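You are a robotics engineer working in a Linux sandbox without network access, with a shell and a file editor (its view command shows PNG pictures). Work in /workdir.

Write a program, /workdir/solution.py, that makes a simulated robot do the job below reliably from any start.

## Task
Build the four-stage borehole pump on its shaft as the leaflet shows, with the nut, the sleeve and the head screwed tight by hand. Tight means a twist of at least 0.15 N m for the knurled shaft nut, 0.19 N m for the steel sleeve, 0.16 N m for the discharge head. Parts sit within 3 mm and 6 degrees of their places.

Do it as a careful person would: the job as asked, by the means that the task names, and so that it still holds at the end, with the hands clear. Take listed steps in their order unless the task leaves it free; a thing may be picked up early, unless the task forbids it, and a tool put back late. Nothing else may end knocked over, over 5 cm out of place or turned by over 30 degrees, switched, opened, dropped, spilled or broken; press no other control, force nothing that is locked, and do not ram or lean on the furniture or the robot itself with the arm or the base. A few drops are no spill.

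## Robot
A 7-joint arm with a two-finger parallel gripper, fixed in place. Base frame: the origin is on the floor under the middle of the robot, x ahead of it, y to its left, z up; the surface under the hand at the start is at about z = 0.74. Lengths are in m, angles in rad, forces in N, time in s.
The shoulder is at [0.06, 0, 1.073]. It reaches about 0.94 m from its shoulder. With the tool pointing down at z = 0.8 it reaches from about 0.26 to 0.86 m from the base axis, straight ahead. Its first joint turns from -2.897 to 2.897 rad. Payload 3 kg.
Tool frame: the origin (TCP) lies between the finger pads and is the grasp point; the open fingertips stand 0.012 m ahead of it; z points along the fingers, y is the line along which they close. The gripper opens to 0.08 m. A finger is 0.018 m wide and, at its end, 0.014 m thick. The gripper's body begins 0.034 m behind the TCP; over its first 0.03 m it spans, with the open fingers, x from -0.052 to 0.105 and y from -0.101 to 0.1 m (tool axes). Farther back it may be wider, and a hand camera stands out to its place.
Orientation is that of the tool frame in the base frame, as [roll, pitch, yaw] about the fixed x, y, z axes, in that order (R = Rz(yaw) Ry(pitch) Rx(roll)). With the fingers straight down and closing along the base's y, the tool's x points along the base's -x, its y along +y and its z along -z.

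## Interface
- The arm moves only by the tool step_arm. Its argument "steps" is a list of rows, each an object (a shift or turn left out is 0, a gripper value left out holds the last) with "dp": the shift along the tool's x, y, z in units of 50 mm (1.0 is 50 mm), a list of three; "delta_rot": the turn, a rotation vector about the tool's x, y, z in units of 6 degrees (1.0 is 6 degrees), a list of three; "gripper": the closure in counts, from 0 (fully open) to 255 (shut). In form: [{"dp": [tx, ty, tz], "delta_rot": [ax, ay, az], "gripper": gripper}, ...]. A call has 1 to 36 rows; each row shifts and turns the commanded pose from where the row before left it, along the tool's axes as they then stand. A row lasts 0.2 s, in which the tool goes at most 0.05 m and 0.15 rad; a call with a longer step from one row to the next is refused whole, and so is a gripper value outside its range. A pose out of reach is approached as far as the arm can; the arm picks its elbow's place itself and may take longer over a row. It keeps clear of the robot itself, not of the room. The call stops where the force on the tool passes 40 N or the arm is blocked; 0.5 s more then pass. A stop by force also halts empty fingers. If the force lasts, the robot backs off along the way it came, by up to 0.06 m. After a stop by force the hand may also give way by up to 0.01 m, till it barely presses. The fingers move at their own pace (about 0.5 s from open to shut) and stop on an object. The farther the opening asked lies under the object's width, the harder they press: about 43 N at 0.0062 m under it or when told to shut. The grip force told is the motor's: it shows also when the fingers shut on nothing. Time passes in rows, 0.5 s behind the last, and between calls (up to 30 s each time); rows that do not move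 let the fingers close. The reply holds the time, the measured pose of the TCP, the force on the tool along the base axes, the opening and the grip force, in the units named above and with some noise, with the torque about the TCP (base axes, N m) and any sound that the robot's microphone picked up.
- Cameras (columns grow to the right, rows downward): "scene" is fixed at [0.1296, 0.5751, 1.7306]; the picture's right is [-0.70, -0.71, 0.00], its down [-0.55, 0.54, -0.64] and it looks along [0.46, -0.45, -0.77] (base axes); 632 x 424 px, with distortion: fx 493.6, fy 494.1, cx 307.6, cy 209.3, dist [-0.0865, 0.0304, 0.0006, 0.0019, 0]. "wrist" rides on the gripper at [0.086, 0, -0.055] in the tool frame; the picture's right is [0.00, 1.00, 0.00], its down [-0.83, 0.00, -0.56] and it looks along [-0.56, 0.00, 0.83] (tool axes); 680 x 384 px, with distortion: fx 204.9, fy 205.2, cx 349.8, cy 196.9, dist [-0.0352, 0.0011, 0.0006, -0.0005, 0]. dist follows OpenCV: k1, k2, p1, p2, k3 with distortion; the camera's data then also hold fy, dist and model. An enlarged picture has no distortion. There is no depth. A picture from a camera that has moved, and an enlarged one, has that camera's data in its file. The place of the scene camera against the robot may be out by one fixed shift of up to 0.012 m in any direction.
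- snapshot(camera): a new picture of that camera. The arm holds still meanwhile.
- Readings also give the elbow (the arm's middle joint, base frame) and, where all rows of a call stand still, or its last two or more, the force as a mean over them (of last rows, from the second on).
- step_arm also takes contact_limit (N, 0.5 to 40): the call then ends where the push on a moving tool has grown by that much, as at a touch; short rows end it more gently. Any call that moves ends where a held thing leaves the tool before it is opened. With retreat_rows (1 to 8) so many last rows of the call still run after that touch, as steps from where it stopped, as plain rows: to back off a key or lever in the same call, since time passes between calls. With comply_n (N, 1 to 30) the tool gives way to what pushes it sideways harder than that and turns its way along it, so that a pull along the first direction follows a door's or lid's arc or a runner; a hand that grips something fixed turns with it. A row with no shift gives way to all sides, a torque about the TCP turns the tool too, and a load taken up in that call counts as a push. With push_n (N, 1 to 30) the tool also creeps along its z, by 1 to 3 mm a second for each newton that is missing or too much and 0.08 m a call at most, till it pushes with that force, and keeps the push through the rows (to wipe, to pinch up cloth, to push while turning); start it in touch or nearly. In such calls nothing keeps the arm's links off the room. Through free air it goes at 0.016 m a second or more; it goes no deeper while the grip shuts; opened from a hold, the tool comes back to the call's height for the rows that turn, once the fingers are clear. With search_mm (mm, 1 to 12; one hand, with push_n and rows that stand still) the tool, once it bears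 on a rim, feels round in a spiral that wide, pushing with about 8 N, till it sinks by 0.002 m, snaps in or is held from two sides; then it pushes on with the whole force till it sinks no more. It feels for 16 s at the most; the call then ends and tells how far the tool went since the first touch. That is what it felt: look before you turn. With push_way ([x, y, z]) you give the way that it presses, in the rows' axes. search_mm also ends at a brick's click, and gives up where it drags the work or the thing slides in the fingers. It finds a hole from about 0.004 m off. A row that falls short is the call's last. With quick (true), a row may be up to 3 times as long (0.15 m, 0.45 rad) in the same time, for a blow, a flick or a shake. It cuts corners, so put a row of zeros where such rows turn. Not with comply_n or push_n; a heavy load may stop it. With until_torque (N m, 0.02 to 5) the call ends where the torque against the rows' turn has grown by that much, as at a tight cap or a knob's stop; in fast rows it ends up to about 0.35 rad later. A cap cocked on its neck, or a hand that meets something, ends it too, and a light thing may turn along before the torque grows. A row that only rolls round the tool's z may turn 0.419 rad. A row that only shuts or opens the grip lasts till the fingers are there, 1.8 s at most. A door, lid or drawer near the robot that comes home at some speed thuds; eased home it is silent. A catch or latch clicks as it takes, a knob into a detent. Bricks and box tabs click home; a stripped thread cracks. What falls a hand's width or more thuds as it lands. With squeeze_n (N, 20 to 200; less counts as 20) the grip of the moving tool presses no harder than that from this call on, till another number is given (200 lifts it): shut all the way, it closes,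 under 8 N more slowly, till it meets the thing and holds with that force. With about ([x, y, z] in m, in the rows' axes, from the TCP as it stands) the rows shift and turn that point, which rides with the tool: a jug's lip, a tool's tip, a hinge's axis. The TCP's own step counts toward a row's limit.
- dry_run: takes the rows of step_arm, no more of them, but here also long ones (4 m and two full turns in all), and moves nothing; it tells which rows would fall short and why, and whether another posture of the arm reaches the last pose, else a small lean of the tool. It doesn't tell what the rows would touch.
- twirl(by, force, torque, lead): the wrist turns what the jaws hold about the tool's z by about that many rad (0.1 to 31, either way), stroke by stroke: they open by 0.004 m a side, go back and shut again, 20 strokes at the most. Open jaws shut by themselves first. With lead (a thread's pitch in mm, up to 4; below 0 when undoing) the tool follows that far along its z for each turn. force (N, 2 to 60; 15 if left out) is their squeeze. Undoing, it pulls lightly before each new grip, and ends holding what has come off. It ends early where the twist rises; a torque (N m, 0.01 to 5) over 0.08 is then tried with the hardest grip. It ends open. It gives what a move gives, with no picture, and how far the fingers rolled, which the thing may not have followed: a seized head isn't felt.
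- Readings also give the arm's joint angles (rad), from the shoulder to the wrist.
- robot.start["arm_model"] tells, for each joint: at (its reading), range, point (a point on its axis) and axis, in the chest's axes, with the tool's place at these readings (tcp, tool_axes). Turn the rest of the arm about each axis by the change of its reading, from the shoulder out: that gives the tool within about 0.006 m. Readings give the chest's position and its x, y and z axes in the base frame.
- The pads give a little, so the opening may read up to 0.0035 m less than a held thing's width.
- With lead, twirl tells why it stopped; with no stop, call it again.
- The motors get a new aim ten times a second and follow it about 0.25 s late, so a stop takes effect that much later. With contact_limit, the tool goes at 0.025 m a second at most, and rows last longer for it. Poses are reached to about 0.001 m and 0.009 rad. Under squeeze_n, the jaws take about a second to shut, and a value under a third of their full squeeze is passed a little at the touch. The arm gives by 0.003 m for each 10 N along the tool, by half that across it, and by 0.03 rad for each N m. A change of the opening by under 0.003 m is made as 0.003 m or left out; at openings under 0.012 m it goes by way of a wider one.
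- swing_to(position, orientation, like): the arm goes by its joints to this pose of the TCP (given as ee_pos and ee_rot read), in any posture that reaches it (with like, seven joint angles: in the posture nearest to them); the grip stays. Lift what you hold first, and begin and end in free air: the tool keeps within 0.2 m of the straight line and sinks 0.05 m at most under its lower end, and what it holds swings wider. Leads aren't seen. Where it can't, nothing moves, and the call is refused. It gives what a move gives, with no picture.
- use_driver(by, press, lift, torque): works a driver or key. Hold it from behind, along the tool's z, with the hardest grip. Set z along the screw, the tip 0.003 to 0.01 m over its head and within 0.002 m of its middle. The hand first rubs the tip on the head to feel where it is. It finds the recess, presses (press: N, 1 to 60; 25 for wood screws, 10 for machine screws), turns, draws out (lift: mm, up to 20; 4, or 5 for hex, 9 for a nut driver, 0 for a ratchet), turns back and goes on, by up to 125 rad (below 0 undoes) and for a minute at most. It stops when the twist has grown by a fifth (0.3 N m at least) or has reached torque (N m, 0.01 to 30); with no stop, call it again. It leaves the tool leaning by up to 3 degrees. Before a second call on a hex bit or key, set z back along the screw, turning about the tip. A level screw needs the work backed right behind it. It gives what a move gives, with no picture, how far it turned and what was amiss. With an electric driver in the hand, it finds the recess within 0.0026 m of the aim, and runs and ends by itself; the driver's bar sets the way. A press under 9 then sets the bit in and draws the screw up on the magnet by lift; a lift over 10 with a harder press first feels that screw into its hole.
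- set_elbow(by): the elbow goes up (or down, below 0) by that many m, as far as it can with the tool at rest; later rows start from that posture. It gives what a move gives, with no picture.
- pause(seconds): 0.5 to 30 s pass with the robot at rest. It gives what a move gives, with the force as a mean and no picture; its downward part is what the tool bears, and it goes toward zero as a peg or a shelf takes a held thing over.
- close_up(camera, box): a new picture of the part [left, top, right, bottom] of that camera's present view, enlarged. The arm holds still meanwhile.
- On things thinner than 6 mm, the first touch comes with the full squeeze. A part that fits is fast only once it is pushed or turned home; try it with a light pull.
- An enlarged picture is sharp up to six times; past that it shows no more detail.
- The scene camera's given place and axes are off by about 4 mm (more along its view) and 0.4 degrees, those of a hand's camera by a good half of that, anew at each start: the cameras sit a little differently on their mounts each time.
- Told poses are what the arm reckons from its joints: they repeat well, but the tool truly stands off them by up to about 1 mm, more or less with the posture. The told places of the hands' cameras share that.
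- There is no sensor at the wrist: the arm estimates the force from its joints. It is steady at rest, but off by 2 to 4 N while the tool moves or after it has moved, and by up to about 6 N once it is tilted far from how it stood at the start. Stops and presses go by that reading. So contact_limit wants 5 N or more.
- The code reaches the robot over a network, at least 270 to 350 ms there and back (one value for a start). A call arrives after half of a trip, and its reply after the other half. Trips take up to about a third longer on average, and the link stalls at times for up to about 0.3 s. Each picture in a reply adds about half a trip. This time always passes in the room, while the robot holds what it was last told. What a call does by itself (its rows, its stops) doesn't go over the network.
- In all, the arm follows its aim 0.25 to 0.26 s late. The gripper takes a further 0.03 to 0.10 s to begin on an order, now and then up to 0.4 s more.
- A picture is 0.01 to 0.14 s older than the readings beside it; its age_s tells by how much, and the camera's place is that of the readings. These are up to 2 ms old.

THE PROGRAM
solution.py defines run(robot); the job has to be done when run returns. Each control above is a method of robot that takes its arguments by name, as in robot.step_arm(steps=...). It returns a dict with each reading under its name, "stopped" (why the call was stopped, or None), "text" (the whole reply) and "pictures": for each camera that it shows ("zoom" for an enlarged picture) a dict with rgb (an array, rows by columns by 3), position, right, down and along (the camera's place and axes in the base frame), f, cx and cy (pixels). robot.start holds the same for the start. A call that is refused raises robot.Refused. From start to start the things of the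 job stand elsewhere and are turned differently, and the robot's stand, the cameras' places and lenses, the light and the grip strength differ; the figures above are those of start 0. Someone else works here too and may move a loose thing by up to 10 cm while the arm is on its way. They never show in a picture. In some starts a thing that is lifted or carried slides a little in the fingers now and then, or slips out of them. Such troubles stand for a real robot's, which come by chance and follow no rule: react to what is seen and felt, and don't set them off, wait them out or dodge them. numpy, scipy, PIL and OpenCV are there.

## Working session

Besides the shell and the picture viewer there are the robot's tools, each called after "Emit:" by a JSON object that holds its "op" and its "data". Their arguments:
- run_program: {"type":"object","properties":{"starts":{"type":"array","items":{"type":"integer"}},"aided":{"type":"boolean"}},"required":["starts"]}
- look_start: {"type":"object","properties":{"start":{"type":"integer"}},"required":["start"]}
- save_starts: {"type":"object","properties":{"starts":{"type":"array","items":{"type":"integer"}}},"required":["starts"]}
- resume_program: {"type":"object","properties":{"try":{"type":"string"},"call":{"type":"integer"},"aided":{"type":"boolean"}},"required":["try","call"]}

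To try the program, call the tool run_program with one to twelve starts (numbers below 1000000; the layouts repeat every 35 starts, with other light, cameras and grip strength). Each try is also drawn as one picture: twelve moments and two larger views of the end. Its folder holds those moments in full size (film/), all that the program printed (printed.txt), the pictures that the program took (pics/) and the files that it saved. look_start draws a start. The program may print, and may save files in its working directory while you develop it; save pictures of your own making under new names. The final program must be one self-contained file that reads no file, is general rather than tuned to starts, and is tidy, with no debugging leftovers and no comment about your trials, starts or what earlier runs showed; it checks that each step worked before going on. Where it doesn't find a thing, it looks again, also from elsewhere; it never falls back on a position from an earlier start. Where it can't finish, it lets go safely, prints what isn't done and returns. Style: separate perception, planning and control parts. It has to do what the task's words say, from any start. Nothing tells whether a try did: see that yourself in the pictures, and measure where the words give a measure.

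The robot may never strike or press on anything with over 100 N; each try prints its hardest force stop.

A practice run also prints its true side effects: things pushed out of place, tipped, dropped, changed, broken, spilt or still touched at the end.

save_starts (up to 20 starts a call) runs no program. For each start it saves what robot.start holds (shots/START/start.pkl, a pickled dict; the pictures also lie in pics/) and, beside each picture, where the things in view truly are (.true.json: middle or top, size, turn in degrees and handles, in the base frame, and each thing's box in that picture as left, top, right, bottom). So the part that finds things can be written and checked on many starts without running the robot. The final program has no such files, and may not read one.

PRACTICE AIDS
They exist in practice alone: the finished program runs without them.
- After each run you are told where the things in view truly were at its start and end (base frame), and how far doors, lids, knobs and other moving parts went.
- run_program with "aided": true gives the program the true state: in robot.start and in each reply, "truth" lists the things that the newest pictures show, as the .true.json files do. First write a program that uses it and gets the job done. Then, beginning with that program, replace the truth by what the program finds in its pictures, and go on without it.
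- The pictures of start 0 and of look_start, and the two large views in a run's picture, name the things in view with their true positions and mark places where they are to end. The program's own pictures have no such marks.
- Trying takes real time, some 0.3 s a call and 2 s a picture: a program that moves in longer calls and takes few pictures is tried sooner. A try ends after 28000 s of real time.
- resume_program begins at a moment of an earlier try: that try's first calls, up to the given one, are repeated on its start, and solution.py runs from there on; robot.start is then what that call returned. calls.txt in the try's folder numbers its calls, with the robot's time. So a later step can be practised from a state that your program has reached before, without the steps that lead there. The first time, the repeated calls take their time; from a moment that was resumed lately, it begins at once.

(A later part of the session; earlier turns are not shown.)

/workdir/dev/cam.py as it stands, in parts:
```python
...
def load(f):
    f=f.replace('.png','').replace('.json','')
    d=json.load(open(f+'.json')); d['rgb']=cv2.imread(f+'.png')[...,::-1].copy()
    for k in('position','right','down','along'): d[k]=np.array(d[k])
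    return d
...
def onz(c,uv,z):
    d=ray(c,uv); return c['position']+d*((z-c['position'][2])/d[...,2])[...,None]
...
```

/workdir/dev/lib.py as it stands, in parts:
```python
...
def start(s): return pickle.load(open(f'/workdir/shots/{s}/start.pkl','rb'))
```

View /tmp/a.png

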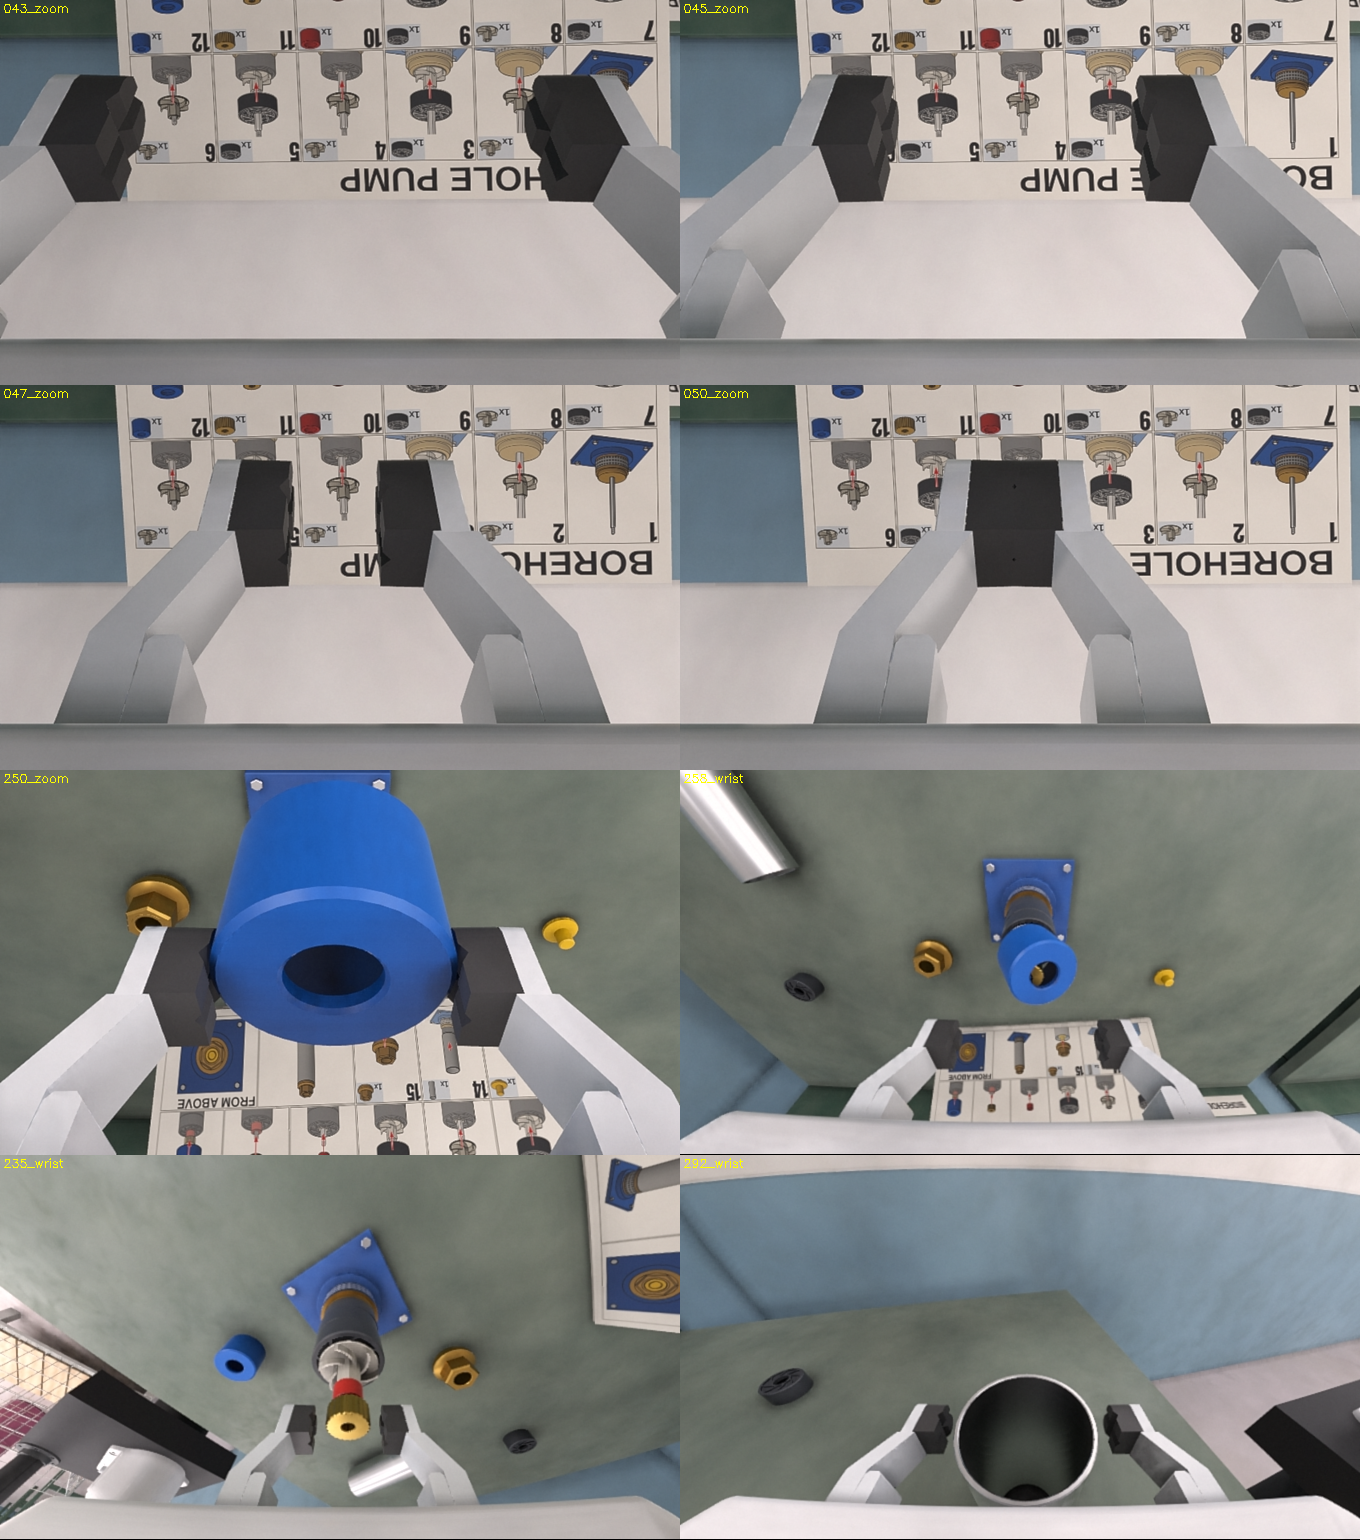

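```bash
cd /workdir; cat > /tmp/t5.py <<'EOF'
exec(open('/workdir/dev/lib.py').read())
from cam import *
c=start(0)['pictures']['scene']
for uv,z in [((163,247),.74),((277,167),.74),((95,142),1.005),((233,60),1.005),((117,212),.74)]: print(onz(c,uv,z))
EOF
python3 /tmp/t5.py; grep -rh -i "leaflet" runs/*/*.txt | head -3 | cut -c1-400; ls runs/012_start0; grep "^go" runs/012_start0/printed.txt | head -40 | cut -c1-130; python3 -c "
import pickle;s=pickle.load(open('/workdir/shots/0/start.pkl','rb'));print(s.keys());print(s['arm_model'])"
```

```text
[0.8802 0.3415 0.74  ]
[ 0.8869 -0.045   0.74  ]
[1.024 0.355 1.005]
[ 1.0523 -0.0571  1.005 ]
[1.0609 0.3666 0.74  ]
{'stopped': None, 'text': 'would fall short: row 1 (row 1: the arm is stretched; short by 0.193 m and 0.0 rad; no clear posture reaches the last pose from here)', 'would fall short': 'row 1 (row 1: the arm is stretched; short by 0.193 m and 0.0 rad; no clear posture reaches the last pose from here)', 'truth': [{'name': 'stage impeller', 'centre': [0.402, 0.199, 0.751], 'size': [0.039, 0.04, 0.022]
calls.txt
film
film.png
pics
printed.txt
solution.py
go[0.6539 0.1008 1.    ] [0.6541, 0.1006, 0.9992] [-3.14, 0.0, 3.14] F [-1.7, 1.5, -0.1] M [-0.3, -0.27, 0.19] op 0.0397 0.2 t 229
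go[ 0.75 -0.25  1.  ] [0.7502, -0.2503, 0.9987] [3.14, 0.199, 2.794] F [-1.9, 1.3, -0.2] M [-0.18, -0.18, 0.34] op 0.0397 0.1 t 23
go[ 0.815 -0.275  0.85 ] [0.815, -0.275, 0.8482] [3.142, 0.201, 2.794] F [-0.7, 1.6, 0.0] M [-0.2, 0.08, 0.17] op 0.0697 0.1 t 235
go[ 0.815 -0.275  0.762] [0.8155, -0.2755, 0.763] [3.142, 0.201, 2.794] F [-0.6, 0.9, 1.3] M [-0.03, 0.09, 0.11] op 0.0697 0.0 t 2
go[ 0.815 -0.275  0.8  ] [0.8152, -0.2747, 0.8] [-3.142, 0.201, 2.786] F [-1.0, -0.4, -0.5] M [0.01, -0.02, 0.26] op 0.0491 28.4 t
go[ 0.77 -0.28  0.8 ] [0.7698, -0.2798, 0.8003] [-3.142, 0.203, 2.786] F [-1.2, 0.1, -0.9] M [-0.11, 0.03, 0.25] op 0.0491 28.3 t 
go[ 0.77  -0.28   0.762] [0.7705, -0.2795, 0.7623] [-3.142, 0.203, 2.786] F [-1.4, 0.4, -0.1] M [-0.04, -0.15, 0.38] op 0.0491 28.
go[ 0.77 -0.28  0.9 ] [0.7703, -0.2801, 0.8994] [-3.14, 0.199, 2.786] F [-0.9, -0.4, 0.2] M [0.01, 0.04, 0.16] op 0.0702 0.1 t 248
go[ 0.77 -0.28  1.  ] [0.7709, -0.2806, 0.9995] [-3.14, 0.201, 2.786] F [-0.5, 0.6, -0.4] M [-0.18, 0.04, 0.15] op 0.0702 0.1 t 25
go[ 0.77  -0.279  1.   ] [0.7712, -0.2795, 1.0006] [3.141, -0.005, 1.939] F [-1.0, -0.1, -0.8] M [0.04, -0.1, 0.17] op 0.0702 0.1 
go[ 0.77  -0.279  0.794] [0.7713, -0.2793, 0.7942] [-3.142, -0.005, 1.941] F [-0.7, -0.4, -1.6] M [0.1, -0.18, -0.02] op 0.0702 0.
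go[ 0.77  -0.279  0.764] [0.7715, -0.2792, 0.7727] [3.121, 0.009, 1.944] F [-3.8, 2.5, 14.1] M [-0.02, -0.57, 0.39] op 0.0699 0.0 
go[ 0.77  -0.279  0.784] [0.7697, -0.2786, 0.7835] [3.141, -0.002, 1.943] F [-0.8, 0.8, -0.1] M [-0.16, -0.01, 0.21] op 0.0 25.4 t
go[ 0.77  -0.279  1.   ] [0.7693, -0.2785, 1.0008] [3.141, 0.0, 1.943] F [-0.8, -0.5, 0.1] M [0.06, -0.07, 0.11] op 0.0 25.9 t 264
go[0.6545 0.1    1.    ] [0.6542, 0.1012, 0.9996] [-3.138, 0.0, 3.14] F [1.1, -1.2, 0.5] M [0.34, 0.38, 0.07] op 0.0 26.2 t 267.8 
go[0.6545 0.1    0.945 ] [0.6543, 0.1012, 0.9434] [-3.138, 0.0, 3.14] F [-0.2, 0.1, -0.5] M [0.03, 0.11, 0.36] op 0.0 25.1 t 269.3
go[0.6545 0.1    0.935 ] [0.6549, 0.0996, 0.935] [-3.138, 0.0, 3.142] F [-1.1, 0.3, -0.1] M [-0.01, 0.05, 0.26] op 0.0 25.4 t 270.
go[0.6545 0.1    0.885 ] [0.655, 0.0994, 0.9167] [-3.138, 0.0, 3.14] F [-1.6, -0.6, 1.0] M [0.02, -0.09, 0.15] op 0.0 26.0 t 272.6
go[0.655  0.0994 0.935 ] [0.6551, 0.0993, 0.9353] [3.14, 0.007, 3.14] F [0.3, 1.0, -0.2] M [-0.15, 0.17, 0.03] op 0.0699 0.1 t 275
go[0.655  0.0994 1.    ] [0.6546, 0.0997, 0.9999] [3.14, 0.005, 3.14] F [-1.7, 0.1, 0.6] M [-0.03, -0.14, -0.03] op 0.0699 0.0 t 2
go[0.543 0.178 1.   ] [0.542, 0.1776, 0.9994] [3.141, 0.003, -2.442] F [-1.9, 0.1, -0.8] M [0.15, -0.06, 0.23] op 0.0699 0.0 t 279
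go[0.543 0.178 0.785] [0.5433, 0.1783, 0.7855] [3.141, 0.003, -2.442] F [-0.6, 0.4, 0.1] M [0.07, -0.08, 0.1] op 0.0297 0.0 t 283.
go[0.543 0.178 0.755] [0.5427, 0.1791, 0.7551] [3.141, 0.003, -2.442] F [-0.9, -0.7, 0.7] M [0.14, -0.04, 0.18] op 0.0297 0.0 t 28
go[0.543 0.178 0.775] [0.5421, 0.1788, 0.7747] [3.141, 0.003, -2.442] F [-2.7, 0.5, 0.0] M [0.19, -0.2, 0.07] op 0.0159 28.1 t 288
go[0.543 0.178 1.   ] [0.5423, 0.1783, 0.9987] [3.141, 0.003, -2.442] F [-0.3, -0.3, 0.0] M [0.2, -0.1, 0.17] op 0.0162 28.8 t 291
go[0.6545 0.1    1.    ] [0.6546, 0.1, 0.9982] [-3.142, 0.002, -3.14] F [-1.3, 0.2, -0.4] M [-0.07, 0.02, 0.23] op 0.0162 28.7 t 2
go[0.6545 0.1    0.94  ] [0.6551, 0.0999, 0.9385] [-3.142, 0.002, -3.14] F [0.7, 0.5, -1.2] M [-0.03, 0.2, 0.15] op 0.0162 28.6 t 
go[0.6545 0.1    0.93  ] [0.6543, 0.1, 0.9302] [-3.142, 0.002, -3.14] F [-1.1, 0.8, -1.0] M [-0.04, 0.01, 0.17] op 0.0162 27.9 t 2
go[0.6545 0.1    0.897 ] [0.655, 0.0997, 0.8977] [-3.14, 0.003, -3.14] F [2.4, -1.8, 1.4] M [0.11, 0.03, 0.21] op 0.0162 29.2 t 29
go[0.6545 0.1    0.93  ] [0.6537, 0.1, 0.93] [3.136, -0.004, -3.14] F [-0.7, 0.6, -1.1] M [-0.13, -0.15, 0.06] op 0.03 0.0 t 300.7
go[0.6545 0.1    1.    ] [0.6538, 0.1005, 1.001] [3.136, -0.002, -3.14] F [-0.7, -0.1, -1.4] M [-0.04, 0.04, -0.01] op 0.03 0.0 t 
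go[0.735 0.165 1.   ] [0.7346, 0.1654, 1.0008] [3.142, -0.007, -2.841] F [0.0, -0.3, 0.0] M [-0.05, -0.08, -0.02] op 0.03 0.1 t 30
go[0.735 0.165 0.785] [0.7347, 0.1662, 0.7863] [3.14, -0.002, -2.843] F [-0.2, 1.3, 0.4] M [-0.3, 0.07, 0.05] op 0.0351 0.0 t 307.
go[0.735 0.165 0.755] [0.7342, 0.1642, 0.7543] [3.14, -0.003, -2.843] F [0.3, 0.0, -0.4] M [0.01, 0.14, 0.14] op 0.0351 0.1 t 309.
go[0.735 0.165 0.775] [0.7342, 0.1643, 0.7741] [3.14, -0.003, -2.843] F [0.3, 1.2, -0.3] M [0.07, 0.08, 0.01] op 0.0211 27.8 t 312
go[0.735 0.165 1.   ] [0.7338, 0.1639, 1.0] [3.14, -0.003, -2.843] F [-1.4, 1.8, 0.6] M [-0.18, -0.12, 0.16] op 0.0211 27.2 t 314.
go[0.6545 0.1    1.    ] [0.6539, 0.0989, 0.9993] [3.14, 0.002, -3.14] F [-1.0, -0.4, 0.3] M [0.14, 0.01, 0.08] op 0.0211 27.1 t 3
go[0.6545 0.1    0.94  ] [0.6544, 0.0987, 0.9397] [3.14, 0.003, -3.138] F [0.4, 1.1, -0.9] M [-0.24, 0.15, 0.16] op 0.0211 27.3 t 
go[0.6545 0.1    0.93  ] [0.6541, 0.1005, 0.9295] [-3.136, -0.002, 3.136] F [0.8, -1.2, -1.2] M [0.13, 0.01, 0.08] op 0.0211 26.8 
go[0.6545 0.1    0.905 ] [0.6542, 0.0993, 0.9139] [-3.138, -0.003, 3.136] F [-1.5, 0.6, 0.9] M [-0.26, -0.31, 0.14] op 0.0211 27.1
dict_keys(['stopped', 'text', 'time_s', 'ee_pos', 'ee_rot', 'force', 'torque', 'opening', 'finger_force', 'joint angles', 'elbow', 'chest position', 'chest axes', 'pictures', 'arm_model'])
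{'at': [-0.10699, -0.35465, -0.49061, 2.08864, -0.16703, 1.37375, -0.53861], 'range': [[-2.86234, 2.86234], [-1.72788, 1.72788], [-2.86234, 2.86234], [0.10472, 3.03687], [-2.86234, 2.86234], [-0.57596, 3.12414], [-3.64774, 2.07694]], 'point': [[0.06, 0.0, 0.0], [0.06, 0.0, 0.0], [-0.0491, 0.0117, 0.2963], [0.0146, -0.0342, 0.3216], [0.3446, -0.2471, 0.3253], [0.3446, -0.2471, 0.3253], [0.42, -0.292, 0.2181]], 'axis': [[0.0, 0.0, 1.0], [0.1068, 0.9943, 0.0], [-0.3453, 0.0371, 0.9378], [0.5335, 0.8298, 0.1636], [0.8418, -0.5021, -0.198], [0.5124, 0.8588, 0.0006], [-0.0017, 0.0017, -1.0]], 'slides': [False, False, False, False, False, False, False], 'tcp': [0.4198, -0.2919, 0.1181], 'tool_axes': [[-1.0, -0.0006, 0.0017], [-0.0006, 1.0, 0.0017], [-0.0017, 0.0017, -1.0]]}
```

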